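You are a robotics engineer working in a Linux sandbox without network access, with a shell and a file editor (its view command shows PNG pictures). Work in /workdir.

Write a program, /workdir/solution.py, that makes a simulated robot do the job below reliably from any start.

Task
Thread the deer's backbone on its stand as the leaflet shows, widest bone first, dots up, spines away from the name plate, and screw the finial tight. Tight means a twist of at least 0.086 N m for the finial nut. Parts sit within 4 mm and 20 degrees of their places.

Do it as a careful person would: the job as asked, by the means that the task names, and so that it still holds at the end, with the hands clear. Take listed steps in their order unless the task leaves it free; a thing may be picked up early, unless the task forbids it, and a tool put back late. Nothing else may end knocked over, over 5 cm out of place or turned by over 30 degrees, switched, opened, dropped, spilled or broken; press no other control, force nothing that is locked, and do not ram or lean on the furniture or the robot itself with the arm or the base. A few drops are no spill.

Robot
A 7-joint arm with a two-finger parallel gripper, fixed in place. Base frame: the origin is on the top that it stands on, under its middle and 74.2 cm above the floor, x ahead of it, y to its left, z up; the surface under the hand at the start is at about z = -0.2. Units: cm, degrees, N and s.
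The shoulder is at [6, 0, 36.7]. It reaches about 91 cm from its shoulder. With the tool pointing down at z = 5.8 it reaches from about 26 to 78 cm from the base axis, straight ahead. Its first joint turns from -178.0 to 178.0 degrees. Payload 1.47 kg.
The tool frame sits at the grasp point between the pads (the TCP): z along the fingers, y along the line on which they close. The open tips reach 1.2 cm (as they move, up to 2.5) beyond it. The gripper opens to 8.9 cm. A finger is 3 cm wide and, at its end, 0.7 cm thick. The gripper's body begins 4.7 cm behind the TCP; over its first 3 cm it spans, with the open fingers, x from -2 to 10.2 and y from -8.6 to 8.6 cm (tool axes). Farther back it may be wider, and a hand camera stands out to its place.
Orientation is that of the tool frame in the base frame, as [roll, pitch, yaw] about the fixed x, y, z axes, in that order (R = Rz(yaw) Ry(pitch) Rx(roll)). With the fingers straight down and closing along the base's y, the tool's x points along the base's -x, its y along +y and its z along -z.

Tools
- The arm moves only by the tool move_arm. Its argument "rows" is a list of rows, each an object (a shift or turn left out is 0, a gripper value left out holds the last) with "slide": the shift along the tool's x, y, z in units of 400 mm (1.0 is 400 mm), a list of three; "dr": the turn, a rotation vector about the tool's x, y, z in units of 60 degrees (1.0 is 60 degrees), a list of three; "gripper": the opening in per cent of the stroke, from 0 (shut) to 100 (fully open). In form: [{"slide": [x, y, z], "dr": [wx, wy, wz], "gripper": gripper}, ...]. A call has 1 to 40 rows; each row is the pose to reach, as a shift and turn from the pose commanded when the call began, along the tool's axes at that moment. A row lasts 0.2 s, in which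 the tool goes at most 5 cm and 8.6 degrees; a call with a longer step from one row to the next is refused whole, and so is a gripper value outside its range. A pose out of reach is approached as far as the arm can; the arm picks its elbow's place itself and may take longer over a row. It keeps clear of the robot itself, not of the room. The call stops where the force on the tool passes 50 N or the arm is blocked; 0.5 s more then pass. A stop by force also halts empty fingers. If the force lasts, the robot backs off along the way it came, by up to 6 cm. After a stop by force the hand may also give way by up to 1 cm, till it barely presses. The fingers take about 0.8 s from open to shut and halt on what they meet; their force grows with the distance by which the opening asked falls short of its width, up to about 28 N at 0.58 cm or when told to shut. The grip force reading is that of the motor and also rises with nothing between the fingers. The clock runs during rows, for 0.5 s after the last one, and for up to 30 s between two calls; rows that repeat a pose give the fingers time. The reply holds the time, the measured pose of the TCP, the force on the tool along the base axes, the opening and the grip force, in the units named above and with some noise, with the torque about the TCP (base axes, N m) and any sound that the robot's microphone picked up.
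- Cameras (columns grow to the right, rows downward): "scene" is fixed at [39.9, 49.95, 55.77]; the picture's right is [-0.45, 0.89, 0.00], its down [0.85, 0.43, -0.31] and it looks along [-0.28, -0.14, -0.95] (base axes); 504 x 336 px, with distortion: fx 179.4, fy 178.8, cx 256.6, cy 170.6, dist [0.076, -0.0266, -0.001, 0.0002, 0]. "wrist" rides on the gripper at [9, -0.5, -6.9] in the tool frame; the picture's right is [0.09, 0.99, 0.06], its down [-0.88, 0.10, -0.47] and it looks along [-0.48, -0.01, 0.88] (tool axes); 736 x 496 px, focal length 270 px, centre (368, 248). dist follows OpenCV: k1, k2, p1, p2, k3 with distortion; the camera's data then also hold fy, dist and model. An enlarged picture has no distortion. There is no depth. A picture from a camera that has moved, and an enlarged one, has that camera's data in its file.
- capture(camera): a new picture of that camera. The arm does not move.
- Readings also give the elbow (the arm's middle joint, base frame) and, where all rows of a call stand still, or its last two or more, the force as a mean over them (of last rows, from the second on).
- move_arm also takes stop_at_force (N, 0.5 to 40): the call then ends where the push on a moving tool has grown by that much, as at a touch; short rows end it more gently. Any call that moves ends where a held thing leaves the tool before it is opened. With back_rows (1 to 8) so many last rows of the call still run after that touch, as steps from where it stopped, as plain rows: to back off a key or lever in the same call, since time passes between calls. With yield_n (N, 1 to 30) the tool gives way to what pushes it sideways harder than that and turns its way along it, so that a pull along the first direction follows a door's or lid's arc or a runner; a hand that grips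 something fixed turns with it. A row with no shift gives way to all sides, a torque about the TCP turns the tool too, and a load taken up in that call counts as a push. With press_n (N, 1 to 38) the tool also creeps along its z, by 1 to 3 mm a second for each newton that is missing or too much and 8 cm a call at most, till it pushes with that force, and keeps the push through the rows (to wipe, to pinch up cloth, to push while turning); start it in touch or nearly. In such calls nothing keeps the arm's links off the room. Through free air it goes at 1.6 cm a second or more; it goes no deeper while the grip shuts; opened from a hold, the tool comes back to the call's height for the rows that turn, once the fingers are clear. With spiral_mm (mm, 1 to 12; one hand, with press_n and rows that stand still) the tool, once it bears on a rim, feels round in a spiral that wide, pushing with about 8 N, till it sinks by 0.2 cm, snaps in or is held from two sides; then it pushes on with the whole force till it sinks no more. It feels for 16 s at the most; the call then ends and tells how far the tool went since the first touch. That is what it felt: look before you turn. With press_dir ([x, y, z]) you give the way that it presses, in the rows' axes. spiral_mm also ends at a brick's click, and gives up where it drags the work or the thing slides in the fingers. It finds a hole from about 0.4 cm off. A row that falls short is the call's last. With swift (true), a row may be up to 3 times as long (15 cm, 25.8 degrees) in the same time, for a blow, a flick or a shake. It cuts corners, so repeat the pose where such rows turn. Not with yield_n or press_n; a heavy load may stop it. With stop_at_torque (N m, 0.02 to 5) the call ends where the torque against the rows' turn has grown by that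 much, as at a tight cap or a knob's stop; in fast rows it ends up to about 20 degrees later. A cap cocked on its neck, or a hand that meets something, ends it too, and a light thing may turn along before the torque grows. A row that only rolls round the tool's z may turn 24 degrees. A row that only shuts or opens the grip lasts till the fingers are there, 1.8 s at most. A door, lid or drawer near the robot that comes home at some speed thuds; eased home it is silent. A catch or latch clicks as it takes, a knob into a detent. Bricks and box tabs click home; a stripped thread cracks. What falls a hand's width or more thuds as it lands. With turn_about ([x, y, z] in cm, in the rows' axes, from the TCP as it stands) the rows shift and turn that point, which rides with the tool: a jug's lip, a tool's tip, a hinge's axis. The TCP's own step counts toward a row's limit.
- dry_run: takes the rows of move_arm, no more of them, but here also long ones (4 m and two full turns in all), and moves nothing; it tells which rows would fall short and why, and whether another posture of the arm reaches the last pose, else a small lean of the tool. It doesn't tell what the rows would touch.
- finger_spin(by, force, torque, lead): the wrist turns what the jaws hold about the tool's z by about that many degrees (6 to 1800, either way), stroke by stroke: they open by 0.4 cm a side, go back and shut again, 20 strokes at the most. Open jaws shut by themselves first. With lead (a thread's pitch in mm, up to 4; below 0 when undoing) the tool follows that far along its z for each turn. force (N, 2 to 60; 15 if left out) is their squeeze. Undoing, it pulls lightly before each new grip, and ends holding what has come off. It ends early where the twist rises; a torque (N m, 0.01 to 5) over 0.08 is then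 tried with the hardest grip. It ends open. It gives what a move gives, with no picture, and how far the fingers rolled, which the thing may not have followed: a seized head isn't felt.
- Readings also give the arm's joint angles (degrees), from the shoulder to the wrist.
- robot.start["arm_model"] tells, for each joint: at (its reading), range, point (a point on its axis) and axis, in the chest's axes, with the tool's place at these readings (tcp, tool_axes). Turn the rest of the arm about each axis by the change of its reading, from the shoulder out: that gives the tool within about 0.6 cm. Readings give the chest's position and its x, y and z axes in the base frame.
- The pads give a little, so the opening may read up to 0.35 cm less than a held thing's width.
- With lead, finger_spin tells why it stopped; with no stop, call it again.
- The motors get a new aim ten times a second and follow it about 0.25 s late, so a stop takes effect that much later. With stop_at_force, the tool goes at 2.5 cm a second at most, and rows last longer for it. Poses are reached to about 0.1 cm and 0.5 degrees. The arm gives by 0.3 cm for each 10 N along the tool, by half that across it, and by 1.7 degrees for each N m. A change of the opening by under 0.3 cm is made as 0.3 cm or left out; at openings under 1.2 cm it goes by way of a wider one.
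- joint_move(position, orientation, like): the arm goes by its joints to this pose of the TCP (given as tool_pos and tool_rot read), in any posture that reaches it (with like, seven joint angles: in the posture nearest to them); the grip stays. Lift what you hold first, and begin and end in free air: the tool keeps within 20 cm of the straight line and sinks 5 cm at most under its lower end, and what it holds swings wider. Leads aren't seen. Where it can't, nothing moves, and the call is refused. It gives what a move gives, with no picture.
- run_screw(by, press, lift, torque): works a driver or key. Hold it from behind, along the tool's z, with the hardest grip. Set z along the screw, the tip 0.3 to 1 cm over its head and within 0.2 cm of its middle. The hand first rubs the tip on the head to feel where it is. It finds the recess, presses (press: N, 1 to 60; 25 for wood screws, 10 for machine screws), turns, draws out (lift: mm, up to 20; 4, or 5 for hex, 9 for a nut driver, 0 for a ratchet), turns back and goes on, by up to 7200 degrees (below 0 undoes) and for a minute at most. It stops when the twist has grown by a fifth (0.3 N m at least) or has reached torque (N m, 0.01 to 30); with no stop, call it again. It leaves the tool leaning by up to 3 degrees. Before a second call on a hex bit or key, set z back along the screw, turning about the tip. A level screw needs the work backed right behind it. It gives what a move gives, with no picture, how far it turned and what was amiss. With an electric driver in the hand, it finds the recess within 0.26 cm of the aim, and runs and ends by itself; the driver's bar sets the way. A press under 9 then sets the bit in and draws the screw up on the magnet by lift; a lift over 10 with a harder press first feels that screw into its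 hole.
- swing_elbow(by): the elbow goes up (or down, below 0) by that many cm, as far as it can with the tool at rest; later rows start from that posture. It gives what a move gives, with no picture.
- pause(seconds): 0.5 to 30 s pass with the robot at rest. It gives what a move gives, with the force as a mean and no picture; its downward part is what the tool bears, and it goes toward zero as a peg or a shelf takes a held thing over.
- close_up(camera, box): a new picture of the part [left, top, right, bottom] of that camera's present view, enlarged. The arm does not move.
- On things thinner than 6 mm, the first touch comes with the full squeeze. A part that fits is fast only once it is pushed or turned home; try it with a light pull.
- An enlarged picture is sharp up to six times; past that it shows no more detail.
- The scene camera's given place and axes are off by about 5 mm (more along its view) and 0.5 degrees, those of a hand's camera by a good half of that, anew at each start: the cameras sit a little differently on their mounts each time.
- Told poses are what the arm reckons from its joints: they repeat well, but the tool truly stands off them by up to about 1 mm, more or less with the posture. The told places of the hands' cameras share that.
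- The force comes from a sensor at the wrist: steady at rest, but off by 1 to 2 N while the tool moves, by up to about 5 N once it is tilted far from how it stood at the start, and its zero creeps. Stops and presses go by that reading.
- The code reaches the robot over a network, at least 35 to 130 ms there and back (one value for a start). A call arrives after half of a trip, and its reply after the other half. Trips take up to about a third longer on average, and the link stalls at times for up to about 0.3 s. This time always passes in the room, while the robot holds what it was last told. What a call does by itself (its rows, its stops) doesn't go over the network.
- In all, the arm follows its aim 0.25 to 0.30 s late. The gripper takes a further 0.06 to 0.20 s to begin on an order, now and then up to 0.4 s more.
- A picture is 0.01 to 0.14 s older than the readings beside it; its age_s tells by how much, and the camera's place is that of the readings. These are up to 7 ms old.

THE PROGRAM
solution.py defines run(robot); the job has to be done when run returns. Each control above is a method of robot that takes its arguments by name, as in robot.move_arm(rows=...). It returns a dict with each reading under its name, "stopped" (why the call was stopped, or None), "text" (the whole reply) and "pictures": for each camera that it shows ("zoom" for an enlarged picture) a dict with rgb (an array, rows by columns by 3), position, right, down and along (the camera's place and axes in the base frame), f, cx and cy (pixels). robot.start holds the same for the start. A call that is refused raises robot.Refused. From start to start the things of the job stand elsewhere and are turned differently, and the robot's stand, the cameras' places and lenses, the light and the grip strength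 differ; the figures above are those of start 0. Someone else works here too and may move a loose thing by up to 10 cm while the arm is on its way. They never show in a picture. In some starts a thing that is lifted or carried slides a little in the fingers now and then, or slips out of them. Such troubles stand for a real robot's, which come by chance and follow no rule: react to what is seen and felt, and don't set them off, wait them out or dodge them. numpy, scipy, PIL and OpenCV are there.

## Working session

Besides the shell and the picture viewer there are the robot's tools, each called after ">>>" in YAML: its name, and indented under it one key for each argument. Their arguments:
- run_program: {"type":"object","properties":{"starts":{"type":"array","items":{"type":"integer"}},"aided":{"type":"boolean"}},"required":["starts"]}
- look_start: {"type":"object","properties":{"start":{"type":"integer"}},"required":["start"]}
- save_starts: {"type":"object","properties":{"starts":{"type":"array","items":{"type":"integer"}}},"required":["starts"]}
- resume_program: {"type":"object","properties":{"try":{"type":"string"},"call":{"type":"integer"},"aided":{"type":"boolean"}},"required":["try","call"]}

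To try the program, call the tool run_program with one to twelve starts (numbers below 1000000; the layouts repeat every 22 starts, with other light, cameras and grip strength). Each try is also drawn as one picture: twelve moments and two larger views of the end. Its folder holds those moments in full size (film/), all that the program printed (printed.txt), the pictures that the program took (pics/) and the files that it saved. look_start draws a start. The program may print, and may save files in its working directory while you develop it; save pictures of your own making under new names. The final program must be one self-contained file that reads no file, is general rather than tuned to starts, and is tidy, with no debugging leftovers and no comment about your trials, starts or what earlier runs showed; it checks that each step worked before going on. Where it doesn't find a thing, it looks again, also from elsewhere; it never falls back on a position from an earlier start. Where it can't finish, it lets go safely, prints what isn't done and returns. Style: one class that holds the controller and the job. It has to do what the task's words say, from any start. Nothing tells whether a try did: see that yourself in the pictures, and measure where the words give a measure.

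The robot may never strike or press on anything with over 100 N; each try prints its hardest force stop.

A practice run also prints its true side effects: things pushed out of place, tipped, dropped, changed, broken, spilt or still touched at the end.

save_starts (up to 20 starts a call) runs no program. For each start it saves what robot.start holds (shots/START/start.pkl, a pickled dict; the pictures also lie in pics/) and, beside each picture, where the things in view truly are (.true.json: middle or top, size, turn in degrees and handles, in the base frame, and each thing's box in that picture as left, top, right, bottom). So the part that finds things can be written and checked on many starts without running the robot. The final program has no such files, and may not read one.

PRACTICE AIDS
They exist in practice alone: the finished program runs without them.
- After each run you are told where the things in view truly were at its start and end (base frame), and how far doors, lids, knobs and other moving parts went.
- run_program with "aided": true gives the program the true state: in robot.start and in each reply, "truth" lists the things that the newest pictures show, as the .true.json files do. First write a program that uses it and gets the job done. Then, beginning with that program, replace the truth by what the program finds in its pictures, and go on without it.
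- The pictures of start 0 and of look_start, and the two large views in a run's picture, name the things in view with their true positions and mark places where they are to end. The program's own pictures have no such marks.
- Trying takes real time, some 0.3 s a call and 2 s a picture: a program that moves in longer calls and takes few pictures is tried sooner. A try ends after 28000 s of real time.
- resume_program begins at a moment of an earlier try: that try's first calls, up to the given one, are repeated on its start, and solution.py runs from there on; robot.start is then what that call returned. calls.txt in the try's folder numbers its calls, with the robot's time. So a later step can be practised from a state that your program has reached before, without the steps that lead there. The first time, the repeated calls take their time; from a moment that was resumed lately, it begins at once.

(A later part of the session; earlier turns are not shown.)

View /workdir/runs/045_start193/film.png

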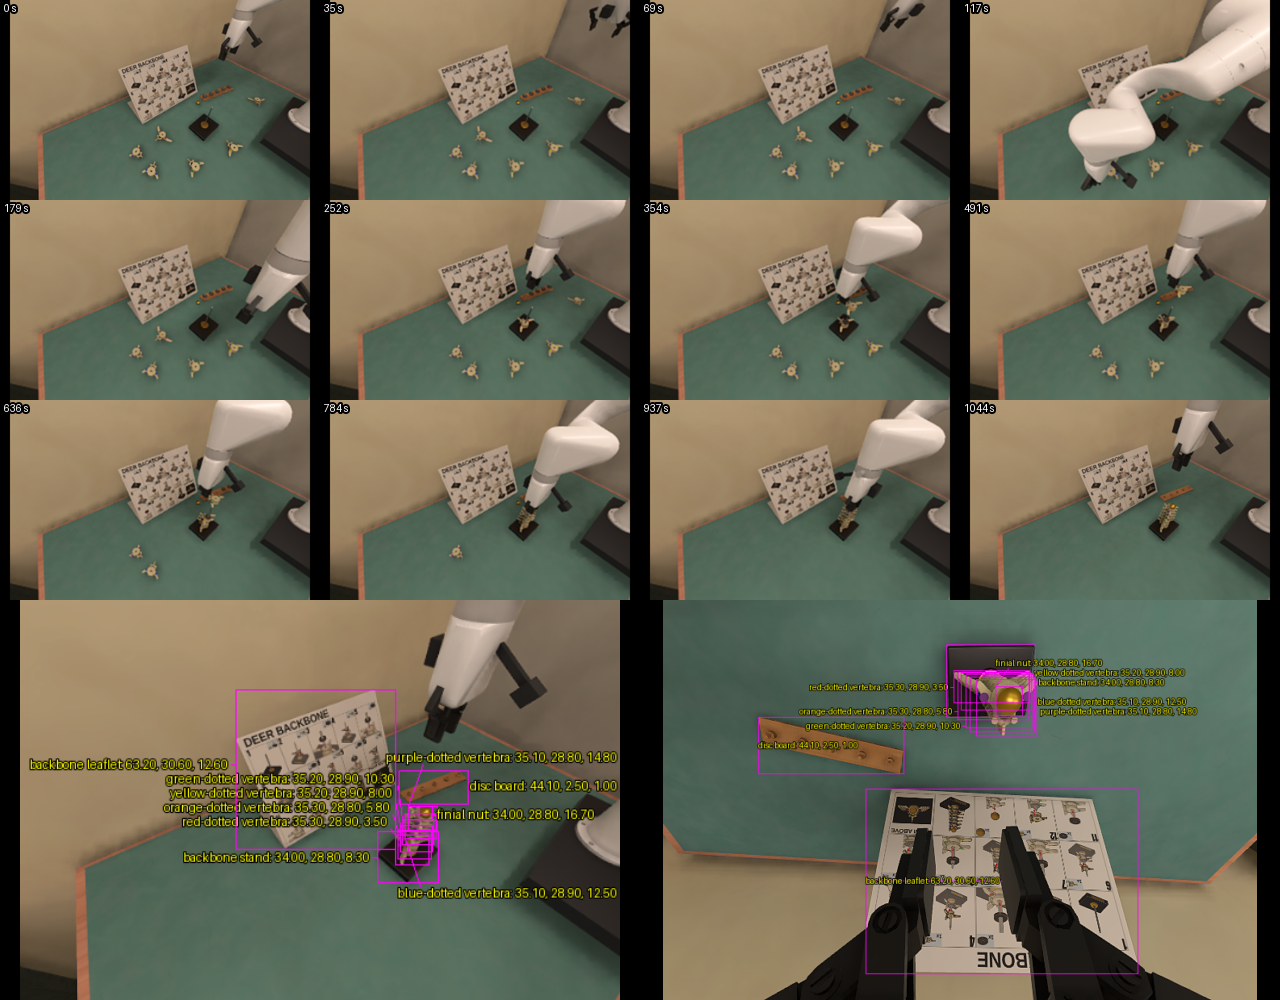

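```bash
cd /workdir && sed -n 520,1040p solution.py
```

```text
        return self.lens

    def close_view(self, point, radius):
        """An enlarged picture of what lies within the radius of the point, or None if that is out of view."""
        local = apply(inv(self.tool @ self.mount), point)
        size = np.array(self.lens.image.shape[1::-1])
        middle = self.lens.centre + self.lens.f * local[:2] / local[2]
        if local[2] < 2 or (middle < 0).any() or (middle > size).any():
            return None
        half = size * np.clip(self.lens.f * radius * norm(local) / local[2] ** 2 / size[1], 1 / 12, 0.49)
        middle = np.clip(middle, half, size - half)
        reply = self.robot.close_up(camera="wrist", box=np.r_[middle - half, middle + half].tolist())
        return self.view_of(reply["pictures"]["zoom"])

    def eye(self, view):
        return (view.tool @ self.mount)[:3, 3]

    def project(self, view, points):
        local = apply(inv(view.tool @ self.mount), points)
        return view.centre + view.f * local[..., :2] / np.maximum(local[..., 2:], 0.1)

    def pixels_per_cm(self, view, point):
        return view.f / apply(inv(view.tool @ self.mount), point)[2]

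    def unproject(self, view, pixel, height):
        ray = (view.tool @ self.mount)[:3, :3] @ np.r_[(pixel - view.centre) / view.f, 1]
        return self.eye(view) + ray * (height - self.eye(view)[2]) / ray[2]

    def visible(self, view, points, margin=0.1):
        """Which points are in the picture and behind neither the gripper nor the robot's pedestal."""
        pixels = self.project(view, points)
        shown = ((pixels > 2) & (pixels < np.array(view.image.shape[1::-1]) - 3)).all(axis=-1)
        local = apply(inv(view.tool), points[shown])
        pad = view.opening / 2
        tip = np.sqrt(5.5 ** 2 - (pad - 0.9) ** 2) - 3
        boxes = np.array([((-1.5, pad, -2), (1.5, pad + 0.7, tip)), ((-1.5, pad, -3), (1.5, pad + 1.5, tip - 1.2)),
                          ((-1.6, min(pad, 1.5), -6), (1.6, pad + 4.5, tip - 3.8)), ((-2.6, 0, -15), (2.6, 5.5, -4.4))])
        hidden = hidden_by_box(self.eye(view), points[shown], *PEDESTAL, 0.3)
        for box, mirror in product(boxes, ((1, 1, 1), (1, -1, 1))):
            hidden |= hidden_by_box(self.mount[:3, 3], local, *box * mirror, margin)
        shown[shown] = ~hidden
        return shown

    # ------------------------------------------------------------ fitting shapes to pictures

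    def trace(self, view, part, pose, sharp):
        """A thing's visible outline at this pose: its rows, their pixels and their normals in the picture."""
        outline = outline_of(part, apply(inv(pose), self.eye(view)) / self.scale, sharp)
        outline = outline[self.visible(view, apply(pose, outline[:, :3] * self.scale))]
        in_shade = part.kind == "bone" and 60 < tilt_of(pose) < 120
        outline[:, 6] *= not in_shade
        pixels = self.project(view, apply(pose, outline[:, :3] * self.scale))
        ahead = self.project(view, apply(pose, (outline[:, :3] + 0.01 * outline[:, 3:6]) * self.scale)) - pixels
        return outline, pixels, ahead[:, ::-1] * (-1, 1) / (norm(ahead, axis=1)[:, None] + 1e-9)

    def match(self, view, guesses, anchor, reach, density):
        """Slides each (thing, pose) level within the reach of the anchor point; gives the best score, thing and pose."""
        bins = 16
        shrink = min(1.0, density / self.pixels_per_cm(view, anchor))
        span = int(reach * self.pixels_per_cm(view, anchor) * shrink) + 1
        small = cv2.resize(view.image, None, fx=shrink, fy=shrink, interpolation=cv2.INTER_AREA)
        maps = np.pad(edge_maps(small, bins), ((0, 0), (span, span + 1), (span, span + 1)))
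        windows = np.lib.stride_tricks.sliding_window_view(maps, (2 * span + 1,) * 2, axis=(1, 2))
        best = (0, *guesses[0])
        for part, pose in guesses:
            outline, pixels, normals = self.trace(view, part, pose, False)
            if len(outline) < 20:
                continue
            direction = np.round((heading_of(normals.T) + 180 * (outline[:, 6] < 0)) * bins / 360).astype(int) % bins
            column, row = np.round((pixels + 0.5) * shrink - 0.5).astype(int).T
            scores = windows[direction + bins * (outline[:, 6] == 0), row, column].sum(axis=0) / (len(outline) + 5)
            if scores.max() > best[0]:
                shift = (np.array(np.unravel_index(scores.argmax(), scores.shape))[::-1] - span) / shrink
                found = self.unproject(view, self.project(view, anchor) + shift, anchor[2])
                best = (scores.max(), part, frame(found - anchor) @ pose)
        return best

    def find_edges(self, view, part, pose, reach):
        """For the points of a thing's outline, the clearest edge in the picture within the reach."""
        outline, pixels, normals = self.trace(view, part, pose, True)
        if not len(outline):
            return Record(view=view, points=outline[:, :3], pixels=pixels, normals=normals, sought=0)
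        density = self.pixels_per_cm(view, apply(pose, outline[:, :3].mean(axis=0) * self.scale))
        steps = np.linspace(-1, 1, 25) * max(3, reach * density)
        smooth = cv2.GaussianBlur((view.image / 255) ** 2.2, (0, 0), max(0.8, steps[-1] / 14))
        light = sample(smooth, pixels[:, None] + steps[:, None] * normals[:, None])
        slope = np.gradient(light, axis=1)
        size = norm(slope, axis=2) * (slope.sum(axis=2) * outline[:, 6:] <= 0)
        before, here, after = size[:, :-2], size[:, 1:-1], size[:, 2:]
        merit = here * (here >= before) * (here >= after) * np.exp(-0.7 * (steps[1:-1] / steps[-1]) ** 2)
        merit /= (light[:, 1:-1].mean(axis=2) + 0.001) ** 0.77
        best = np.arange(len(merit)), merit.argmax(axis=1)
        between = (after - before)[best] / np.maximum(2 * (2 * here - before - after)[best], 1e-9)
        pixels = pixels + normals * (steps[1:-1][best[1]] + np.clip(between, -0.5, 0.5) * steps[13])[:, None]
        clear = merit[best] > 0.011
        return Record(view=view, points=outline[clear, :3], pixels=pixels[clear], normals=normals[clear] / density,
                      sought=len(outline))

    def misfit(self, edges, pose):
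        """How many cm each found edge lies off the outline at this pose."""
        return ((self.project(edges.view, apply(pose, edges.points * self.scale)) - edges.pixels) * edges.normals).sum(axis=1)

    def refine(self, view, part, pose, free, reaches=(0.25, 0.15, 0.08)):
        """Fits the free coordinates of a pose to the picture; also gives the share of the outline that is met."""
        def moved(values):
            change = np.zeros(6)
            change[list(free)] = values
            return pose @ frame(change[:3], 20 * change[3:])

        for reach in reaches:
            edges = self.find_edges(view, part, pose, reach)
            pose = moved(least_squares(lambda values: np.r_[self.misfit(edges, moved(values)), 0.02 * values],
                                       np.zeros(len(free)), loss="cauchy", f_scale=reach / 5, max_nfev=25).x)
        edges = self.find_edges(view, part, pose, 1.5 * reaches[-1])
        return pose, (abs(self.misfit(edges, pose)) < reaches[-1] / 2.5).sum() / max(30, edges.sought)

    # ------------------------------------------------------------ finding things

    def top_of(self, part):
        return apply(part.pose, (0, 0, HEIGHT[part.kind] * self.scale))

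    def middle_of(self, part):
        return apply(part.pose, (0, 0, HEIGHT[part.kind] * self.scale / 2))

    def flip(self, part):
        """The change of a part's frame that turns it over where it lies."""
        return frame((0, 0, HEIGHT[part.kind] * self.scale), (0, 180, 0))

    def resting(self, part, roll):
        """The part's pose on a level surface when it is rolled about its x by so many degrees."""
        pose = frame(turn=(roll, 0, 0))
        return raised(pose, -apply(pose, solid_of(part.kind, part.rank))[:, 2].min() * self.scale)

    def guesses(self, view, kind, point, lies):
        """Things of this kind in the direction of the point: every turn of each (roll, height of the middle)."""
        found = []
        for roll, height in lies:
            middle = self.unproject(view, self.project(view, point), self.table + height * self.scale)
            yaws = {"bone": range(0, 360, 8), "stand": range(0, 180, 4)}.get(kind, range(0, 360, 15 if roll else 360))
            for rank, yaw in product((0, 2, 4, 5) if kind == "bone" else (0,), yaws):
                pose = frame(middle, (0, 0, yaw)) @ frame(turn=(roll, 0, 0)) @ frame((0, 0, -HEIGHT[kind] * self.scale / 2))
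                if kind == "nut" or apply(inv(pose), self.eye(view))[2] > 0.3 * norm(self.eye(view) - middle):
                    found.append((Record(kind=kind, rank=rank, load=self.stand.load if self.stand else 0), pose))
        return found

    def inspect(self, kind, point, reach=1.8):
        """Looks closely for a thing of this kind with its middle in the direction of the point; gives it, or None."""
        view = self.close_view(point, RADIUS[kind] + reach + 0.2)
        if view is None:
            return None
        upright = [(0, foot + HEIGHT[kind] / 2) for foot in ((PEG_SEAT, 0) if kind == "disc" else (0,))]
        turning = (YAW,) * (kind in ("bone", "stand"))
        tries = [(upright, (X, Y, Z) + turning)]
        if self.calibrated and kind != "stand":
            tries += [(lies, (X, Y, Z, ROLL, PITCH) + turning) for lies in (*FALLEN[kind], upright)]
        best = None
        for lies, free in tries:
            guesses = self.guesses(view, kind, point, lies)
            upside_down = lies[0][0] == 180
            if guesses and (not best or best.quality < (0.88 if upside_down else 0.78)):
                score, part, pose = self.match(view, guesses, point, reach, {"bone": 7, "stand": 4}.get(kind, 12))
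                if score < LEAST_MATCH:
                    continue
                reaches = (0.6, 0.4, 0.25) if kind == "stand" else (0.25, 0.25, 0.15, 0.08)
                part.pose, part.quality = self.refine(view, part, pose, free, reaches)
                part.view = view
                if part.quality > 0.6 and self.describe(part) and (not best or part.quality > best.quality + 0.05):
                    best = part
        return best

    def describe(self, part):
        """Works out how a fitted thing lies and what it rests on; tells whether that is plausible."""
        view, kind = part.view, part.kind
        foot = part.pose[2, 3] if kind == "stand" else apply(part.pose, solid_of(kind, part.rank) * self.scale)[:, 2].min()
        part.on_peg = kind == "disc" and tilt_of(part.pose) < 8 and foot > self.table + 1.2
        part.excess = foot - self.table - PEG_SEAT * self.scale * part.on_peg
        doubt = (0.02 if self.calibrated and kind != "stand" else 0.14) * (self.eye(view)[2] - self.table)
        if abs(part.excess) > doubt and not (self.calibrated and 0 < part.excess < 4):
            return False
        if kind == "stand" and not part.load and not self.shows_collar(view, part.pose):
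            return False
        if kind == "nut":
            from_below = sees_underside(apply(inv(part.pose), self.eye(view)))
            brass = np.median(self.warmth(view, circle(self.middle_of(part), 0.6, 24)[:, :3])) > 0.5
            if not brass or from_below and not self.shows_hole(view, part.pose):
                return False
            unsteady = 3 < tilt_of(part.pose) < 75
            part.quality += 0.3 * from_below - 0.2 * unsteady
        if kind == "bone":
            widths = [(Record(kind=kind, rank=rank), part.pose) for rank in range(BONES)]
            part.rank = self.match(view, widths, self.top_of(part), 0.05, 10)[1].rank
            if self.shows_dots(view, part.pose) is False:
                part.pose = part.pose @ self.flip(part)
        elif part.on_peg:
            turns = [(Record(kind="board"), part.pose @ frame(turn=(0, 0, yaw))) for yaw in range(0, 180, 2)]
            part.pose[:3, :3] = self.match(view, turns, self.top_of(part), 0.3, 12)[2][:3, :3]
        elif tilt_of(part.pose) > 5:
            part.pose = part.pose @ frame(turn=(0, 0, heading_of(part.pose[2, :2]) - (90 if kind == "nut" else 22.5)))
        part.roll = 0 if kind == "disc" else 90 * round(tilt_of(part.pose) / 90)
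        if abs(part.excess) <= doubt:
            top = max(self.top_of(part), part.pose[:3, 3], key=lambda point: point[2])
            part.pose = frame(self.unproject(view, self.project(view, top), top[2] - part.excess) - top) @ part.pose
        return True

    def shows_dots(self, view, pose):
        """Whether a bone's wings are coloured on the face that is taken for its top; None if they are hidden."""
        wings = np.array([(2.1, -0.25, 1.27), (-2.1, -0.25, 1.27)])
        sight = apply(inv(pose), self.eye(view)) / self.scale - wings
        points = apply(pose, np.array([wings, [(1, 0, 1.9), (-1, 0, 1.9)]]) * self.scale)
        shown = self.visible(view, points).all(axis=0) & (norm((wings + sight * 0.63 / sight[:, 2:])[:, :2], axis=1) > 1.8)
        wing, face = np.log(sample(cv2.GaussianBlur(view.image, (0, 0), 1.5), self.project(view, points)) + 6)
        return bool(np.ptp(wing - face, axis=1)[shown].max() > 0.3) if shown.any() else None

    def warmth(self, view, points):
        """How much redder than blue the picture is at these points."""
        logs = np.log(sample(cv2.GaussianBlur(view.image, (0, 0), 1), self.project(view, points[None]))[0] + 5)
        return logs[:, 0] - logs[:, 2]

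    def shows_collar(self, view, pose):
        """Whether the bare stand's brass collar is where this pose puts it."""
        collar, base = (np.median(self.warmth(view, apply(pose, circle((0, 0, z), radius, 24)[:, :3] * self.scale)))
                        for radius, z in ((1.3, COLLAR_TOP), (3.8, HEIGHT["stand"])))
        return collar - base > 0.35

    def shows_hole(self, view, pose):
        """Whether the nut's hole is where this pose puts it; by its outline alone the nut is much the same either way up."""
        rings = np.array([circle((0, 0, 0), radius, 16)[:, :3] for radius in (0.13, 0.33)]) * self.scale
        inside, around = sample(view.image.mean(axis=2), self.project(view, apply(pose, rings)))
        return np.median(inside - 0.53 * around) < 0

    def spot(self):
        """Maps the table from where the camera is; gives (kind, point) for all that looks like a thing of the kit."""
        view = self.wide_view()
        logs = np.log(cv2.GaussianBlur(view.image, (0, 0), 0.8) + 4)
        red, yellow, light = logs[..., 0] - logs[..., 1], logs[..., 0] - logs[..., 2], logs.mean(axis=2)
        lit = light > np.percentile(light, 25)
        plain = lit & (red < np.percentile(red[lit], 5) + 0.08)
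        golden = yellow > 0.68
        mat = (red < np.median(red[plain]) + 0.14) & (yellow < np.median(yellow[plain]) + 0.4)
        near = cv2.GaussianBlur(np.float32(mat), (0, 0), 20) + 1e-3
        level = (cv2.GaussianBlur(light * mat, (0, 0), 20) + 1e-3 * np.median(light[plain])) / near
< truncated lines 242-255 >
...  self.bare[below] = mat[below] > 0.5
        self.find_leaflet()
        if self.leaflet is not None:
            self.leaflet_ends = [self.leaflet_end(side) for side in (-1, 1)]
        self.find_walls()
        height = self.table + 1.8
        shown, mat, golden, pale, _ = on_ground(height)
        dark = shown - mat - golden - pale

        def amid_mat(inner, outer, share):
            return np.minimum(1, ring_mean(mat, inner, outer) / share)

        collar = np.minimum(1, 0.65 + ring_mean(golden, 0, 1.8) / 2) * (1 - ring_mean(golden, 3, 5))
        scores = {"bone": ring_mean(pale, 0, 1.3) * (1 - ring_mean(pale, 3.5, 5)) * amid_mat(3.5, 6, 0.4),
                  "stand": ring_mean(shown - mat, 0, 4.5) * amid_mat(8.5, 11, 0.7) * collar,
                  "disc": ring_mean(dark, 0.7, 1.3) * (1 - ring_mean(dark, 2.2, 3)) * amid_mat(3, 6, 0.25),
                  "nut": ring_mean(golden, 0, 0.9) * (1 - 2 * ring_mean(golden, 2.2, 3.5)) * amid_mat(2.2, 3.5, 0.5)}
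        most = {"bone": BONES + 5, "stand": 2, "disc": BONES + 2, "nut": 3}
        return [(kind, np.r_[place, height]) for kind, score in scores.items()
                for place in peaks(np.float32(score), 0.6 if kind == "stand" else 0.4, max(3, RADIUS[kind]), most[kind])]

    def find_leaflet(self):
        """Finds the middle of the leaflet's lower edge: print behind it, bare mat beside it, and mat and robot before it."""
        places = GROUND[::4, ::4]
        mat, paper = (np.float32(mask[::4, ::4]) for mask in (self.mat, self.paper & ~self.mat))
        offsets = np.stack(np.meshgrid(np.arange(-30, 31), np.arange(-30, 31)), axis=-1) * 4 * CELL
        best = 1.1
        for yaw in range(0, 360, 3):
            along, behind = abs(offsets @ toward(yaw)), offsets @ toward(yaw + 90)
            sheet, before, beside = (np.float32(zone) / zone.sum() for zone in (
                (along < 20) & (behind > 0) & (behind < 8), (along < 20) & (behind < 0) & (behind > -3),
                (along > 22) & (along < 27) & (behind > 0) & (behind < 6)))
            score = cv2.filter2D(paper, -1, sheet) + cv2.filter2D(mat, -1, 0.7 * before + 0.5 * beside - sheet)
            score *= (places - SHOULDER) @ toward(yaw + 90) > 0
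            if score.max() > best:
                best = score.max()
                place = places[np.unravel_index(score.argmax(), score.shape)]
                self.leaflet = frame((*place, self.table), (0, 0, yaw))

    def leaflet_end(self, side):
        """How far the leaflet may reach to this side: up to where mat has been seen."""
        band = np.moveaxis(np.mgrid[18:23.5:CELL, 2:8, :1][..., 0], 0, -1) * (side, 1, 1)
        seen = sample(np.float32(self.mat), (apply(self.leaflet, band)[..., :2] - GROUND[0, 0]) / CELL)
        return side * (18.7 + CELL * (seen.mean(axis=1) < 0.6).sum())

    def find_walls(self):
        """Reckons with a wall behind every edge of the mat that has been seen, except on the side that the leaflet faces."""
        edges = ConvexHull(np.vstack([GROUND[self.mat], circle((*SHOULDER, 0), 24, 12)[:, :2]])).equations
        if self.leaflet is not None:
            edges = edges[edges[:, :2] @ self.leaflet[:2, 1] > -0.5]
        self.walls = edges - (0, 0, 2)

    def inset(self, places):
        """How far these places lie inside the known part of the table, from the robot's foot to all mat that has been seen."""
        edges = ConvexHull(np.vstack([GROUND[self.mat], circle((0, 0, 0), 13, 12)[:, :2]])).equations
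        return -(np.asarray(places) @ edges[:, :2].T + edges[:, 2]).max(axis=-1)

    def take_stock(self):
        """Adds the things that are still lacking and can be seen from here."""
        for kind, point in [each for each in self.spot() if self.lacks(each[0])]:
            known = self.loose + [self.stand] * bool(self.stand)
            if any(norm(each.pose[:2, 3] - point[:2]) < 2.6 for each in known) or kind == "stand" and self.stand:
                continue
            if norm(point[:2] - self.eye(self.lens)[:2]) > 1.1 * self.eye(self.lens)[2]:
                continue
            if self.calibrated and self.leaflet is not None:
                across, behind, _ = apply(inv(self.leaflet), point)
                if behind > 1 and abs(across) < 22 + behind / 2:
                    continue
            part = self.inspect(kind, point)
            if part is None:
                self.unexplained.append(point)
            if part is None or any(apart(each.pose, part.pose) < 2 for each in known):
                continue
            if any(apart(each.pose, part.pose) < 3 and part.quality < min(0.75, each.quality + 0.03) for each in self.dismissed):
                continue
            if kind == "bone" and not self.calibrated:
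                drop = self.eye(part.view)[2] - self.top_of(part)[2]
                self.scale *= drop / (drop - part.excess)
            if kind == "stand":
                self.stand = part
            else:
                self.loose.append(part)

    def survey(self, satisfied, near):
        """Looks down from one place over the table after another till satisfied; tells whether it is."""
        def covered(post):
            offsets = places - post[0]
            return (norm(offsets, axis=2) < 40) & (abs(offsets @ toward(post[1]) - post[2] + 15) < 24)

        posts = [(SHOULDER + reach * toward(heading), heading + swivel, lean)
                 for heading in range(-105, 106, 15)
                 for reach, swivel, lean in ((33, 70, 20), (33, -70, 20), (42, 0, 20), (56, 0, 30))]
        places = GROUND[::8, ::8]
        wanted = (norm(places - SHOULDER, axis=2) < 90) / (1 + (norm(places - near, axis=2) / 40) ** 2)
        for _ in range(14):
            if satisfied():
                break
            worth = wanted * (self.inset(places) > -4)
            posts.sort(key=lambda post: -worth[covered(post)].sum())
            insets = self.inset([post[0] for post in posts])
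            for index in sorted(np.flatnonzero(insets > 0), key=lambda index: -min(14, insets[index])):
                place, heading, lean = posts[index]
                if self.visit(hand_frame((*place, 35), heading, lean)):
                    wanted[covered(posts.pop(index))] *= 0.15
                    self.take_stock()
                    break
        return satisfied()

    def peer(self, satisfied):
        """Looks from all sides at what was spotted most often but never made out, till satisfied; tells whether it is."""
        points = np.reshape(self.unexplained, (-1, 3))
        points = points[self.inset(points[:, :2]) > 4]
        for _ in range(8):
            if not len(points):
                break
            alike = max(norm(points[:, None] - points, axis=2) < 3, key=np.sum)
            point, points = points[alike].mean(axis=0), points[~alike]
            for heading in range(0, 360, 60):
                sights = (heading, -10, 24, 30), (heading + 180, 55, 24, 15), (heading, -5, 36, 30)
                if not satisfied() and any(self.visit(self.looking_pose(point, *sight)) for sight in sights):
                    self.take_stock()
        return satisfied()

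    def parts(self, kind, rank=0):
        return [part for part in self.loose if (part.kind, part.rank) == (kind, rank)]

    def lacks(self, kind):
        """Whether a thing of this kind is still to be found."""
        if kind == "stand":
            return not self.stand
        return any(len(self.parts(*each)) < self.wanted.count(each) for each in self.wanted if each[0] == kind)

    def forget(self, part):
        self.loose = [each for each in self.loose if each is not part]

    def review(self, part):
        """Looks at a known part from here; gives the sighting that replaces it, or None if it isn't there."""
        self.forget(part)
        self.read(self.robot.pause(seconds=0.5))
        seen = self.inspect(part.kind, self.middle_of(part))
        if seen and part.kind == "bone":
            tips = apply(seen.pose, [wing(part.rank, side, 1)[3] * self.scale for side in (1, -1)])
            seen.rank = seen.rank if self.visible(seen.view, tips).any() else part.rank
            if part.roll > seen.roll and self.shows_dots(seen.view, seen.pose) is None:
                seen.pose, seen.roll = seen.pose @ self.flip(seen), part.roll
        (self.loose if seen else self.dismissed).append(seen or part)
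        return seen

    def find(self, kind, rank):
        """The surest and handiest loose part of this kind, searched for if none is known."""
        def known():
            return bool(self.parts(kind, rank))

        if not known():
            near = self.tool[:2, 3]
            surplus = [part for part in self.loose
                       if len(self.parts(part.kind, part.rank)) > self.wanted.count((part.kind, part.rank))]
            self.grip(STROKE)
            self.glide(raised(self.aim, max(0, 14 - self.tool[2, 3])))
            for part in surplus:
                self.forget(part)
            self.unexplained = []
            if not self.survey(known, near) and not self.peer(known):
                self.dismissed = []
                if not self.survey(known, near):
                    raise RuntimeError("it was not found")
        return min(self.parts(kind, rank),
                   key=lambda part: abs(norm(part.pose[:2, 3] - SHOULDER) - 48) + 500 * max(0, 0.75 - part.quality))

    def looking_pose(self, point, heading, lean, distance, off_axis=20, aside=0):
        """A tool pose from which the camera sees the point so many degrees off the fingers' direction."""
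        sight = self.mount[:3, 3] + (-distance * toward(off_axis)[1], aside, distance * toward(off_axis)[0])
        return hand_frame(point, heading, lean) @ frame(-sight)

    def calibrate(self):
        """Finds the camera's true mount, the kit's scale and the table's height from views round a bone."""
        def awkwardness(part):
            return abs(norm(part.pose[:2, 3] - SHOULDER) - 45) + 2 * max(0, 20 - apart(part.pose, self.stand.pose))

        for bone in sorted((part for part in self.loose if part.kind == "bone"), key=awkwardness):
            out = heading_of(bone.pose[:2, 3] - SHOULDER)
            sightings = []
            for swivel, *sight in ((0, 25, 30, 25), (130, 0, 17, 30), (70, 25, 16, 5), (10, -10, 17, 25, 7),
                                   (10, -10, 17, 25, -7), (-20, 30, 16, 30), (-75, 0, 24, 10), (-130, 15, 16, 30)):
                if self.visit(self.looking_pose(self.top_of(bone), out + swivel, *sight)):
                    self.read(self.robot.pause(seconds=0.5))
                    sightings.append(self.inspect("bone", self.middle_of(bone)))
            sightings = [each for each in sightings if each]
            if len(sightings) >= 5 and self.adjust(sightings):
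                return
        raise RuntimeError("the hand camera could not be calibrated")

    def adjust(self, sightings):
        """Fits mount, scale and one bone pose to all sightings of a bone; keeps them if they agree."""
        before = self.mount, self.scale
        bone = sightings[-1]

        def adopt(values):
            self.mount = self.told_mount @ frame(values[:3], values[3:6])
            self.scale = before[1] * (1 + values[6] / 10)
            return bone.pose @ frame(values[7:10], (0, 0, values[10]))

        def misfit(values):
            pose = adopt(values)
            return np.concatenate([self.misfit(each, pose) for each in edges] + [0.01 * values])

        edges = [self.find_edges(each.view, each, each.pose, 0.15) for each in sightings]
        values = least_squares(misfit, np.zeros(11), loss="soft_l1", f_scale=0.05).x
        for reach in (0.12, 0.06):
            pose = adopt(values)
            edges = [self.find_edges(each.view, each, pose, reach) for each in sightings]
            values = least_squares(misfit, values, loss="cauchy", f_scale=reach / 4).x
        pose = adopt(values)
        if any((abs(self.misfit(each, pose)) < 0.04).sum() < 0.6 * each.sought for each in edges):
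            self.mount, self.scale = before
            return False
        rise = pose[2, 3] - self.resting(bone, bone.roll)[2, 3] - self.table
        self.table, self.calibrated = self.table + rise, True
        for part in self.loose + [self.stand]:
            pose = self.match(part.view, [(part, raised(part.pose, rise))], self.top_of(part), 1.5, 8)[2]
            part.pose = self.refine(part.view, part, pose, (X, Y))[0]
        self.pegs = [part.pose[:2, 3] for part in self.loose if part.on_peg]
        return True

    # ------------------------------------------------------------ the stand

    def on_rod(self, height):
        """The pose of a part whose underside is on the rod at this nominal height."""
        return raised(self.stand.pose, height * self.scale)

    def sees_name_plate(self):
        """Whether the side that is taken for the stand's front bears the brass plate."""
        def face(columns):
            return apply(self.stand.pose, np.array(list(product(columns, [-5], (0.6, 0.8, 1.2, 1.4)))) * self.scale)

        seen = self.inspect("stand", self.middle_of(self.stand)) or self.inspect("stand", self.middle_of(self.stand), 11)
        if seen is None:
            return False
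        self.adopt_stand(seen.pose)
        plate, rim = (np.median(self.warmth(seen.view, face(columns)))
                      for columns in (np.linspace(-3.8, 3.8, 30), (-5.8, -5.4, -5, 5, 5.4, 5.8)))
        return plate - rim > 0.25

    def adopt_stand(self, pose):
        """Takes over a pose of the stand's symmetric base, keeping its front where it was."""
        flipped = pose[:3, 1] @ self.stand.pose[:3, 1] < 0
        self.stand.pose = pose @ frame(turn=(0, 0, 180 * flipped))

    def find_front(self):
        """Turns the stand's frame so that its y points away from the name plate."""
        if self.stand.pose[:2, 1] @ (self.stand.pose[:2, 3] - SHOULDER) < 0:
            self.stand.pose = self.stand.pose @ frame(turn=(0, 0, 180))
        for (swivel, lean, distance), _ in product(((0, 0, 37), (40, -10, 40), (-40, -10, 40), (0, 5, 48)), range(2)):
            heading = heading_of(-self.stand.pose[:2, 1]) + swivel
            if self.visit(self.looking_pose(self.top_of(self.stand), heading, lean, distance, 32)) and self.sees_name_plate():
                return
            self.stand.pose = self.stand.pose @ frame(turn=(0, 0, 180))
        raise RuntimeError("the name plate was not found")

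    def rod_view_pose(self, side, ahead=5.0):
        """A tool pose over the stand from which the rod's tip shows beside whatever is held."""
        above = self.on_rod(ROD_TIP)[:3, 3] + (0, 0, 7.5)
        return hand_frame(above, heading_of(-self.stand.pose[:2, 1])) @ frame((-ahead, side, 0))

    def check_stand(self):
        """Goes over the stand and measures its base, wherever it has been moved to; tells whether it could."""
```

```bash
cd /workdir && sed -n 1040,1537p solution.py
```

```text
        """Goes over the stand and measures its base, wherever it has been moved to; tells whether it could."""
        for side in (4.5, -4.5, 4.5):
            if self.travel(self.rod_view_pose(side)):
                before, middle = self.stand.pose, self.middle_of(self.stand)
                seen = self.inspect("stand", middle) or self.inspect("stand", middle, 11)
                if seen:
                    self.adopt_stand(raised(seen.pose, (before - seen.pose)[2, 3]))
                    if apart(before, seen.pose) < 0.8:
                        return True
            if not self.feels_held():
                break
        return False

    def locate_rod(self):
        """Measures the rod's tip from two sides; tells whether it could."""
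        tip, sightings = Record(kind="tip", load=self.stand.load), []
        anchor = self.on_rod(ROD_TIP - 0.7)[:3, 3]
        for side, ahead in ROD_VIEWS:
            goal = self.rod_view_pose(side, ahead)
            if apart(goal, self.tool) > 1 and not self.glide(goal):
                return False
            view = self.close_view(anchor, 2)
            pose = self.match(view, [(tip, self.stand.pose)], anchor, 0.45, 40)[2]
            pose, quality = self.refine(view, tip, pose, (X, Y), (0.1, 0.06, 0.04))
            ray = self.eye(view) - anchor
            if quality > 0.45:
                sightings.append(Record(side=side, foot=pose[:3, 3], ray=ray / ray[2]))
                if any(self.cross(other, sightings[-1]) for other in sightings if other.side * side < 0):
                    return True
        return False

    def cross(self, first, second):
        """Puts the stand where two lines of sight to its rod meet; tells whether they do."""
        gap, spread = second.foot - first.foot, second.ray - first.ray
        rise = -gap @ spread / (spread @ spread)
        if norm(gap + rise * spread) > 0.2 or abs(first.foot[2] + rise - self.table) > 0.5:
            return False
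        self.stand_heights.append(first.foot[2] + rise)
        rise = np.median(self.stand_heights) - first.foot[2]
        self.stand.pose[:3, 3] = (first.foot + second.foot + rise * (first.ray + second.ray)) / 2
        return True

    # ------------------------------------------------------------ picking up

    def grips_on(self, part, leans):
        """The ways to take an upright part, each with the tool's place in the part's frame; the plainest comes first."""
        scale, grips = self.scale, []

        def offer(place, width, spare, cost=0):
            grips.append(Record(place=place, width=width, opening=min(width + spare, STROKE), cost=cost + lean / 12))

        def centred(y, heading, floor, rise):
            return corner_frame((0, y, floor), heading, lean, np.mean(finger_span(lean, rise - floor)))

        for lean in leans:
            if part.kind == "bone":
                heights = np.linspace(0.6, 1.8, 9)
                arch, end = np.where(heights < 1.4, 3.05, 2.75) * scale, spine_end(part.rank) * scale
                back, front = finger_span(lean, heights * scale - 0.3)
                offer(corner_frame((0, 0, 0.3), -90, lean, max(arch + front)), 0.39 * scale, 1.8)
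                offer(corner_frame((0, 0, 0.3), 90, lean, -max(arch - back)), 0.39 * scale, 4, 0.5)
                for heading in (52, 70, 90, 110, 128, -52, -70, -90, -110, -128) * (lean > 15):
                    offer(centred(0, heading, 1.33 * scale, 1.75 * scale), 3.3 * scale, 0.8, 3)
                for heading in (0, 180):
                    offer(centred((end - 1.65 * scale) / 2, heading, 0.2, 1.2), end + 1.65 * scale, 1.2, 1)
                continue
            if part.kind == "nut":
                place, width, spare = centred(0, 0, 0.2 if lean else 0.35, 0.9), 2.5 * scale, 1.4
            else:
                place, width, spare = centred(0, 22.5, -0.3 - 0.01 * lean if part.on_peg else 0.04, 0.25), 3 * scale, 0.9
            offer(place, width, spare)
            if 0 < lean < 20:
                offer(place @ frame(turn=(0, 0, 180)), width, spare, 6)
        return grips

    def rolling_grip(self, part, lean, turn):
        """A grip from the side of the part's y, whose fingers clear the table when it lies upright or with its y up."""
        grip = self.grips_on(part, (lean,))[0]
        if part.kind == "nut":
            behind = 2 * FINGER_HALF_WIDTH * toward(lean)[0] - RADIUS["nut"] * self.scale + 0.19
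            grip.place = corner_frame((0, 0, 0.15 if part.roll == 180 else -0.2), -90, lean, behind)
        grip.place = grip.place @ frame(turn=(0, 0, turn))
        return grip

    def shifting_grips(self, part):
        """Grips that serve only to move a part, as it lies, to a handier place."""
        if part.roll != 90:
            return self.grips_on(part, LEANS)[0 if part.roll else 1:]
        if part.kind == "bone":
            return [self.rolling_grip(part, *choice) for choice in ((85, 0), (85, 180), (72, 0))]
        below = inv(self.resting(part, 90)) @ frame((0, -self.scale, 0))
        return [Record(**{**vars(grip), "place": below @ frame(turn=(0, 0, yaw)) @ grip.place, "cost": grip.cost + yaw % 90 / 15})
                for grip in self.grips_on(part, LEANS) for yaw in range(0, 360, 45)]

    def next_grips(self, part):
        """The grips for threading a part or, if it has fallen over, for rolling it back."""
        if part.roll:
            choices = [(60, 0)] + [(56, 0), (30, 180), (34, 180)] * (part.kind == "nut")
            return [self.rolling_grip(part, *choice) for choice in choices]
        return self.grips_on(part, LEANS[:-1]) if part.kind == "disc" else self.grips_on(part, (0,))[:1]

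    def ways_to(self, part, grips):
        """The ways to reach the part with these grips, from every side that its shape allows."""
        step = 360 if part.kind == "bone" or part.roll == 90 else 45 if part.on_peg else 15
        for grip in grips * (part.roll == 180):
            grip.place = self.flip(part) @ grip.place
        return self.reachable(part, [part.pose @ frame(turn=(0, 0, yaw)) for yaw in range(0, 360, step)], grips)

    def reachable(self, part, poses, grips):
        """The ways for the hand to come to these grips on the part at these poses, from above or aslant; the easiest first."""
        ways = []
        for grip, pose in product(grips, poses):
            if ways and grip.cost > min(way.cost for way in ways) + 1:
                continue
            goal = pose @ grip.place
            corners = apply(goal, [(x, y * grip.width / 2, FINGER_TIP) for x in (-1.5, 1.5) for y in (-1, 1)])
            low = self.posture(goal) if corners[:, 2].min() > self.table - 0.25 and goal[2, 2] < -0.4 else None
            for slant in (0, 11)[:0 if low is None else 1 if part.on_peg or tilt_of(goal) > 160 else 2]:
                entry = np.r_[-slant * goal[:2, 2], 5]
                high = self.posture_like(frame(entry) @ goal, low)
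                gap = 0 if high is None else min(self.clearance(each, grip.opening, part) for each in np.linspace(low, high, 3))
                if gap > 0.6:
                    strain = max(0, abs(low[6]) - 150) + max(0, 45 - low[3], low[3] - 160) + abs(high - self.angles).max() / 13
                    cost = grip.cost + strain / 15 + slant / 4 + 8 * abs(goal[2, 1]) + 4 * (1 + goal[2, 2]) + 2 * max(0, 2.5 - gap)
                    ways.append(Record(pose=pose, grip=grip, entry=entry, angles=high, cost=cost))
                    break
        return sorted(ways, key=lambda way: way.cost)

    @staticmethod
    def along(way, share):
        """The tool's pose on a way, from the grip (0) to the entry (1)."""
        return frame(share * way.entry) @ way.pose @ way.grip.place

    def approach(self, ways):
        """Travels to the entry of the first of the ways that there is a route to; gives that way, or None."""
        for way in islice(ways, 4):
            if not self.held:
                self.grip(way.grip.opening)
            elif self.opening < 0.1:
                break
            if self.travel(self.along(way, 1), way.angles):
                return way
        return None

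    def pick(self, part, ways):
        """Takes the part in one of these ways after a last look; tells whether it is held."""
        way = self.approach(ways)
        seen = way and self.review(part)
        if not seen or (seen.rank, seen.roll) != (part.rank, part.roll):
            return False
        symmetry = {"bone": 360, "disc": 45 if seen.on_peg else 1, "nut": 1}[part.kind]
        turns = round(turn_of(inv(seen.pose) @ way.pose)[2] / symmetry)
        change = inv(way.pose) @ seen.pose @ frame(turn=(0, 0, turns * symmetry))
        ways = self.reachable(seen, [way.pose @ change], [way.grip])
        return bool(ways) and norm(turn_of(change)) < 20 and apart(self.along(ways[0], 1), self.tool) < 2 and self.lift(seen, ways[0])

    def lift(self, part, way):
        """Goes in along the way, grips the part and comes out again; tells whether the part came along, and nothing else."""
        goal, felt = self.along(way, 0), part.kind == "disc"
        self.glide(self.along(way, 0.5))
        self.glide(goal, 0.4, stop_at_force=5)
        if self.tool[2, 3] < goal[2, 3] + 0.2:
            self.grip(felt * (FELT_PINCH * way.grip.width + 0.1 * (not part.on_peg) + sum(self.easings)))
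            self.held, part.grip, part.in_hand = part, way.grip, inv(self.tool) @ way.pose
            if self.feels_held():
                self.glide(self.along(way, 0.28), 0.25)
                self.glide(self.along(way, 1), 1.2)
                if self.pinches_well(part) if felt else self.feels_held():
                    self.forget(part)
                    return True
                if self.feels_held():
                    self.glide(goal, 0.4, stop_at_force=3)
            self.let_go()
        self.glide(self.along(way, 1))
        return False

    def pinches_well(self, disc):
        """Whether the disc came up flat and free; if not, the next pinch is corrected.

        Felt buckles, and clamps its peg, unless it is only just pinched."""
        view = self.close_view(self.top_of(disc), 5)
        clamped = disc.on_peg and self.board_came_up(disc, view)
        tried_both_ways = len(set(self.easings)) > 1
        well = not clamped and self.measure_held(0.6 if tried_both_ways else 0.75)
        face = apply(disc.pose, circle((0, 0, HEIGHT["disc"]), 1, 24)[None, :, :3] * self.scale)
        before, after = (np.median(sample(each.image, self.project(each, face)), axis=1) + 5 for each in (disc.view, view))
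        stayed = not clamped and abs(np.log(after / before)).max() < 0.25
        self.easings.append(-0.07 if stayed else 0.04)
        if well or len(self.easings) > 5:
            self.easings = []
        return well

    def board_came_up(self, disc, view):
        """Whether wood now hides the mat that was seen beside the board before the disc was lifted."""
        within, beside = (apply(disc.pose, BOARD_SIDES[:, :3] * (1, out, 1) * self.scale) for out in (0.8, 1.2))
        shown = self.visible(view, beside, 0.3) & self.visible(disc.view, beside, 0.3)
        wood = np.percentile(self.warmth(disc.view, within), 70)
        before, after = (abs(self.warmth(each, beside) - wood) for each in (disc.view, view))
        return (shown & (before > 0.4) & (after < before / 5)).sum() > 2

    def feels_held(self):
        return self.opening > 0.1 and -0.6 < self.opening - self.held.grip.width < 0.3

    def let_go(self):
        self.grip(max(self.held.grip.opening, self.opening + 1))
        self.held = None

    def measure_held(self, least=0.6):
        """Measures how the part sits in the fingers; tells whether at least this share of its outline is met."""
        part = self.held
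        if not self.feels_held():
            return False
        view = self.close_view(apply(self.tool @ part.in_hand, (0, 0, HEIGHT[part.kind] / 2)), 3.2)
        last = view.tool @ part.in_hand
        free = (X, Y, Z, ROLL, PITCH, YAW)[:5 + (part.kind == "bone")]
        felt = part.kind == "disc"
        reaches = (0.15, 0.1, 0.08) if felt else (0.15, 0.08, 0.05)
        pose, quality = self.refine(view, part, last, free, reaches)
        if quality < 0.75:
            slid = self.match(view, [(part, last)], apply(last, (0, 0, HEIGHT[part.kind])), 1.0, 12)[2]
            slid, slid_quality = self.refine(view, part, slid, free, (0.25, *reaches))
            if slid_quality > quality + 0.1 * felt:
                pose, quality = slid, slid_quality
        score = self.match(view, [(part, pose)], apply(pose, (0, 0, HEIGHT[part.kind])), 0.1, 12)[0]
        if quality < least or score < LEAST_MATCH or part.kind == "bone" and self.shows_dots(view, pose) is False:
            return False
        part.in_hand = inv(view.tool) @ pose
        return True

    def set_down(self, roll):
        """Puts the held part on a bare patch of mat with this roll, turned so that it is easy to take again."""
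        part = self.held
        steady_roll = 78 + part.rank if (part.kind, roll) == ("bone", 90) else roll

        def lying(way):
            return Record(kind=part.kind, rank=part.rank, quality=part.quality, pose=way.pose, roll=roll, on_peg=False)

        room = cv2.distanceTransform(np.uint8(self.bare), cv2.DIST_L2, 5) * CELL
        detour = abs(norm(GROUND - SHOULDER, axis=2) - 48) / 6 + norm(GROUND - self.tool[:2, 3], axis=2) / 25
        foot = self.table + 0.4 * part.on_peg
        for place in peaks(np.float32(20 + np.minimum(room, 12) - detour) * (room > RADIUS[part.kind] + 1.5), 0, 6, 10):
            poses = [frame((*place, foot), (0, 0, yaw)) @ self.resting(part, steady_roll) for yaw in range(0, 360, 20)]
            way = self.approach(way for way in self.reachable(part, poses, [part.grip])
                                if self.ways_to(lying(way), self.next_grips(lying(way))[:2]))
            if self.opening < 0.1:
                return self.let_go()
            if way:
                self.glide(self.along(way, 0), 0.25, stop_at_force=3)
                self.let_go()
                self.loose.append(lying(way))
                return self.glide(self.along(way, 1))
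        raise RuntimeError("there is no room to put it down")

    def fetch(self, kind, rank, attempt):
        """Gets a part of this kind into the hand in a grip fit for threading; first rights or shifts it if need be.

        A part that is still held is taken anew if it cannot be measured, and before every second attempt."""
        askew = bool(self.held) and (attempt % 2 == 0 or not self.measure_held())
        if askew:
            self.set_down(0)
        failures = 0
        for _ in range(16):
            if self.held:
                return
            part = self.find(kind, rank)
            ways = self.ways_to(part, self.next_grips(part)) if failures % 5 < 4 or kind == "disc" else []
            shifting = not ways
            if shifting:
                ways = self.ways_to(part, self.shifting_grips(part))
            failures += 1
            if not ways:
                heading = heading_of(part.pose[:2, 3] - SHOULDER) + 137 * failures
                if any(self.visit(self.looking_pose(self.middle_of(part), heading, 10, far)) for far in (18, 26, 36)):
                    self.review(part)
            elif self.pick(part, ways[(askew + failures // 4) % len(ways):]):
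                failures, self.bumped = 0, False
                if shifting:
                    self.set_down(part.roll)
                elif part.roll:
                    self.set_down(part.roll - 90)
        if not self.held:
            raise RuntimeError("it could not be picked up")

    # ------------------------------------------------------------ threading

    def threading_pose(self, height):
        """The tool pose that puts the held part's underside on the rod at this nominal height."""
        pose = self.on_rod(height)
        if self.held.kind != "bone":
            pose = pose @ frame(turn=(0, 0, 180 - heading_of(inv(self.held.in_hand)[:2, 1])))
        return pose @ inv(self.held.in_hand)

    def lowest_height(self, seat):
        """How far down the held part can be led before the rod meets the hand, or the fingers the stack."""
        lengths = np.arange(0, ROD_TIP, 0.1)
        rod = apply(self.held.in_hand, np.outer(lengths, (0, 0, self.scale)))
        x, back = rod[:, 0], -rod[:, 2]
        body = (back > 3.9) & (x < 2.65 + 0.125 * (back - 4.5))
        bracket = back > 10.7 - 0.65 * (x - 3.4)
        camera = norm((rod - apply(self.mount, (0, 0, -1.2)))[:, ::2], axis=1) < 2.5
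        room = lengths[np.argmax(body | bracket | camera)]
        tips = apply(inv(self.held.in_hand), [(side * FINGER_HALF_WIDTH, 0, FINGER_TIP) for side in (1, -1)])
        return max(ROD_TIP - room, seat + 0.15 + max(0, 0.1 - tips[:, 2].min() / self.scale))

    def line_up(self):
        """Brings the held part just over the rod's tip; tells whether it is there."""
        if not (self.check_stand() and self.locate_rod() and self.measure_held()):
            return False
        self.glide(self.threading_pose(ROD_TIP + 3))
        for _ in range(3):
            before = self.held.in_hand
            self.glide(self.threading_pose(ROD_TIP + 0.5))
            if not self.measure_held():
                return False
            if norm((self.held.in_hand - before)[:3, 3]) < 0.1:
                break
        return self.glide(self.threading_pose(ROD_TIP + 0.3))

    def withdraw(self):
        """Lifts the hand straight up till it is clear of the rod."""
        self.glide(raised(self.aim, max(0, self.on_rod(ROD_TIP)[2, 3] + 5.5 - self.tool[2, 3])), 1.5)

    def held_height(self):
        return (inv(self.stand.pose) @ self.tool @ self.held.in_hand)[2, 3] / self.scale

    def held_offset(self):
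        return apart(self.tool @ self.held.in_hand, self.stand.pose)

    def circle_down(self, pose, radius, depth):
        """Goes twice round the pose while sinking by the depth; tells whether nothing stopped it."""
        turns = [frame((*radius * toward(50 * index), -depth * index / 16)) @ pose for index in range(16)]
        return self.follow(turns + [raised(pose, -depth)], stop_at_force=6)

    def lead_bone(self, seat, attempt):
        """Leads the held bone down the rod as far as the hand can; tells whether it got past the rod's shoulder."""
        heights = np.r_[np.arange(ROD_TIP + 0.15, ROD_SHOULDER + 0.2, -0.13), ROD_SHOULDER + np.arange(0.15, -0.4, -0.05)]
        if not self.follow([self.threading_pose(height) for height in heights], stop_at_force=3):
            if self.held_height() > ROD_SHOULDER + 0.3:
                return False
            self.circle_down(self.threading_pose(self.held_height()), 0.07 + 0.01 * attempt, 0.35)
        went = self.glide(self.threading_pose(ROD_SHOULDER - 0.8), 0.1, stop_at_force=4)
        if not went and self.held_height() > ROD_SHOULDER - 0.55:
            return False
        self.glide(self.threading_pose(self.lowest_height(seat)), 0.4, stop_at_force=5)
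        return True

    def lead_disc(self):
        """Works the held disc over the rod's shoulder, from where it slides down by itself."""
        if not self.glide(self.threading_pose(ROD_SHOULDER + 0.1), 0.2, stop_at_force=4):
            return False
        self.circle_down(self.threading_pose(ROD_SHOULDER), 0.08, 0.4)
        self.glide(self.threading_pose(ROD_SHOULDER - 0.8), 0.15, stop_at_force=4)
        return True

    def shake_down(self, part, release):
        """Nudges a part that may be hanging on the rod where it was let go."""
        if self.travel(raised(release, self.on_rod(ROD_TIP)[2, 3] + 5.5 - release[2, 3])):
            self.glide(release, 0.4, stop_at_force=3)
            self.grip(part.grip.width + 0.1)
            self.circle_down(self.aim, 0.2, -0.8)
            self.grip(part.grip.opening + 0.5)
            self.withdraw()

    def is_seated(self, part, seat):
        """Looks from one side after another whether the part lies on the rod at the seat's height."""
        part.pose, votes = self.on_rod(seat), []
        for side, ahead in ROD_VIEWS:
            if sum(votes) < 2 and self.travel(self.rod_view_pose(side, ahead)):
                votes.append(self.shows_on_stack(self.close_view(self.top_of(part), 4), part))
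        return sum(votes) >= 2

    def shows_on_stack(self, view, part):
        """Whether the part's outline is at its pose in the picture, round a dark face for felt and a pale one for bone."""
        score, _, pose = self.match(view, [(part, part.pose)], self.top_of(part), 0.4, 14)
        if score < LEAST_MATCH:
            return False
        pose, quality = self.refine(view, part, pose, (X, Y, YAW)[:2 + (part.kind == "bone")], (0.15, 0.12, 0.08))
        face = apply(pose, circle((0, 0, HEIGHT[part.kind]), 1.05, 24)[None, :, :3] * self.scale)
        pale = np.median(sample(view.image, self.project(view, face))) > 0.6 * np.percentile(view.image.mean(axis=2), 99)
        return quality > 0.55 and apart(pose, part.pose) < 0.35 and (part.kind == "nut" or pale == (part.kind == "bone"))

    def add(self, kind, rank):
        """Puts the next bone or disc on the stack."""
        seat = COLLAR_TOP + self.stand.load
        for attempt in range(10):
            self.fetch(kind, rank, attempt)
            if not (self.line_up() and (self.lead_bone(seat, attempt) if kind == "bone" else self.lead_disc())):
                if self.feels_held() or self.held_offset() > 1:
                    self.withdraw()
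                    continue
            part, release = self.held, self.threading_pose(min(self.held_height(), ROD_SHOULDER))
            self.let_go()
            self.withdraw()
            if not self.is_seated(part, seat):
                self.shake_down(part, release)
                if not self.is_seated(part, seat):
                    if kind == "disc" and not self.is_seated(self.stand.top, seat - HEIGHT["bone"]):
                        raise RuntimeError("it lies askew on the stack")
                    continue
            self.stand.top = part
            self.stand.load += HEIGHT[kind]
            return
        raise RuntimeError("it would not go on the rod")

    # ------------------------------------------------------------ the finial

    def start_finial(self):
        """Sets the held nut over the stud, down to where its thread begins; tells whether it is there, between the fingers."""
        nut = self.held
        if self.line_up():
            self.glide(self.threading_pose(ROD_SHOULDER + 0.3), 0.05, stop_at_force=3)
            if self.feels_held() and self.held_height() > THREAD_START + 0.25:
                self.follow([self.aim], press_n=8, spiral_mm=3)
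            if self.feels_held() and self.held_height() < THREAD_START + 0.25 and self.held_offset() < 0.4:
                return True
        dropped_on_stud = not self.feels_held() and self.held_offset() < 1
        self.withdraw()
        if not (dropped_on_stud and self.is_seated(nut, THREAD_START)):
            return False
        self.grip(nut.grip.opening)
        return self.glide(self.threading_pose(ROD_TIP + 3)) and self.glide(self.threading_pose(THREAD_START), 0.4, stop_at_force=4)

    def spin(self, way):
        """Turns the nut on (1) or off (-1) till something stops it; gives the turns made and the reason.

        The hand drifts as it spins, and is set back now and then: fingers rubbing on the top bone would pass for a tight nut."""
        turns, clear = 0, self.on_rod(COLLAR_TOP + self.stand.load)[:3, 3] + (0, 0, FINGER_TIP + 0.6)
        for _ in range(10):
            reply = self.read(self.robot.finger_spin(by=way * 720, force=15, lead=way * THREAD_LEAD_MM,
                                                     torque=TWIST_NM if way > 0 else 2 * TWIST_NM))
            self.aim = self.tool
            turns += abs(reply["fingers rolled"]) / 360
            if reply["stopped"]:
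                break
            self.glide(hand_frame(clear, heading_of(self.tool[:2, 0])))
        return turns, str(reply["stopped"])

    def tighten(self):
        """Spins the nut down and lets it go; tells whether it got tight. One that jams early is taken off again."""
        nut, height = self.held, self.held_height()
        if abs(nut.in_hand[0, 3]) > 0.15 or tilt_of(nut.in_hand) < 178:
            self.grip(nut.grip.opening)
            nut.in_hand = frame((0, nut.in_hand[1, 3], 0)) @ inv(nut.grip.place)
            self.glide(self.threading_pose(height), 0.2)
        turns, reason = self.spin(1)
        tight = "torque asked" in reason and turns > 2
        if not tight:
            self.spin(-1)
        if not self.feels_held():
            self.held = None
        self.withdraw()
        return tight

    def screw_finial(self):
        for attempt in range(8):
            self.fetch("nut", 0, attempt)
            nut = self.held
            if self.start_finial() and self.tighten() and self.is_seated(nut, COLLAR_TOP + self.stand.load):
                return
        raise RuntimeError("it could not be screwed tight")

    # ------------------------------------------------------------ the job

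    def prepare(self):
        self.glide(raised(self.tool, max(0, 35 - self.tool[2, 3])))
        self.take_stock()
        self.survey(lambda: not any(map(self.lacks, HEIGHT)), self.stand.pose[:2, 3] if self.stand else self.tool[:2, 3])
        if not self.stand:
            raise RuntimeError("the stand was not found")
        self.calibrate()
        self.find_front()

    def retire(self):
        """Leaves whatever is still held on the rod, if it is there, or else on the table, and lifts the hand clear."""
        if self.held and self.held_offset() < 0.4 and self.held_height() < ROD_TIP - 0.3:
            self.let_go()
        self.glide(raised(self.aim, max(0, 26 - self.tool[2, 3])), 1.5, stop_at_force=8)
        if self.held:
            self.set_down(self.held.roll)
        self.glide(raised(self.aim, max(0, 33 - self.tool[2, 3])))

    def run(self):
        try:
            self.prepare()
            while len(self.wanted) > 1:
                self.add(*self.wanted[0])
                del self.wanted[0]
            self.screw_finial()
            print("The backbone is threaded and the finial is tight.")
        except Exception as trouble:
            left = [{"bone": f"bone {rank + 1}", "disc": "a felt disc", "nut": "the finial"}[kind] for kind, rank in self.wanted]
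            print(f"Stopped at {left[0]}: {trouble}. Not put on: {', '.join(left)}.")
        with suppress(RuntimeError, self.robot.Refused):
            self.retire()


def run(robot):
    BackboneJob(robot).run()
```

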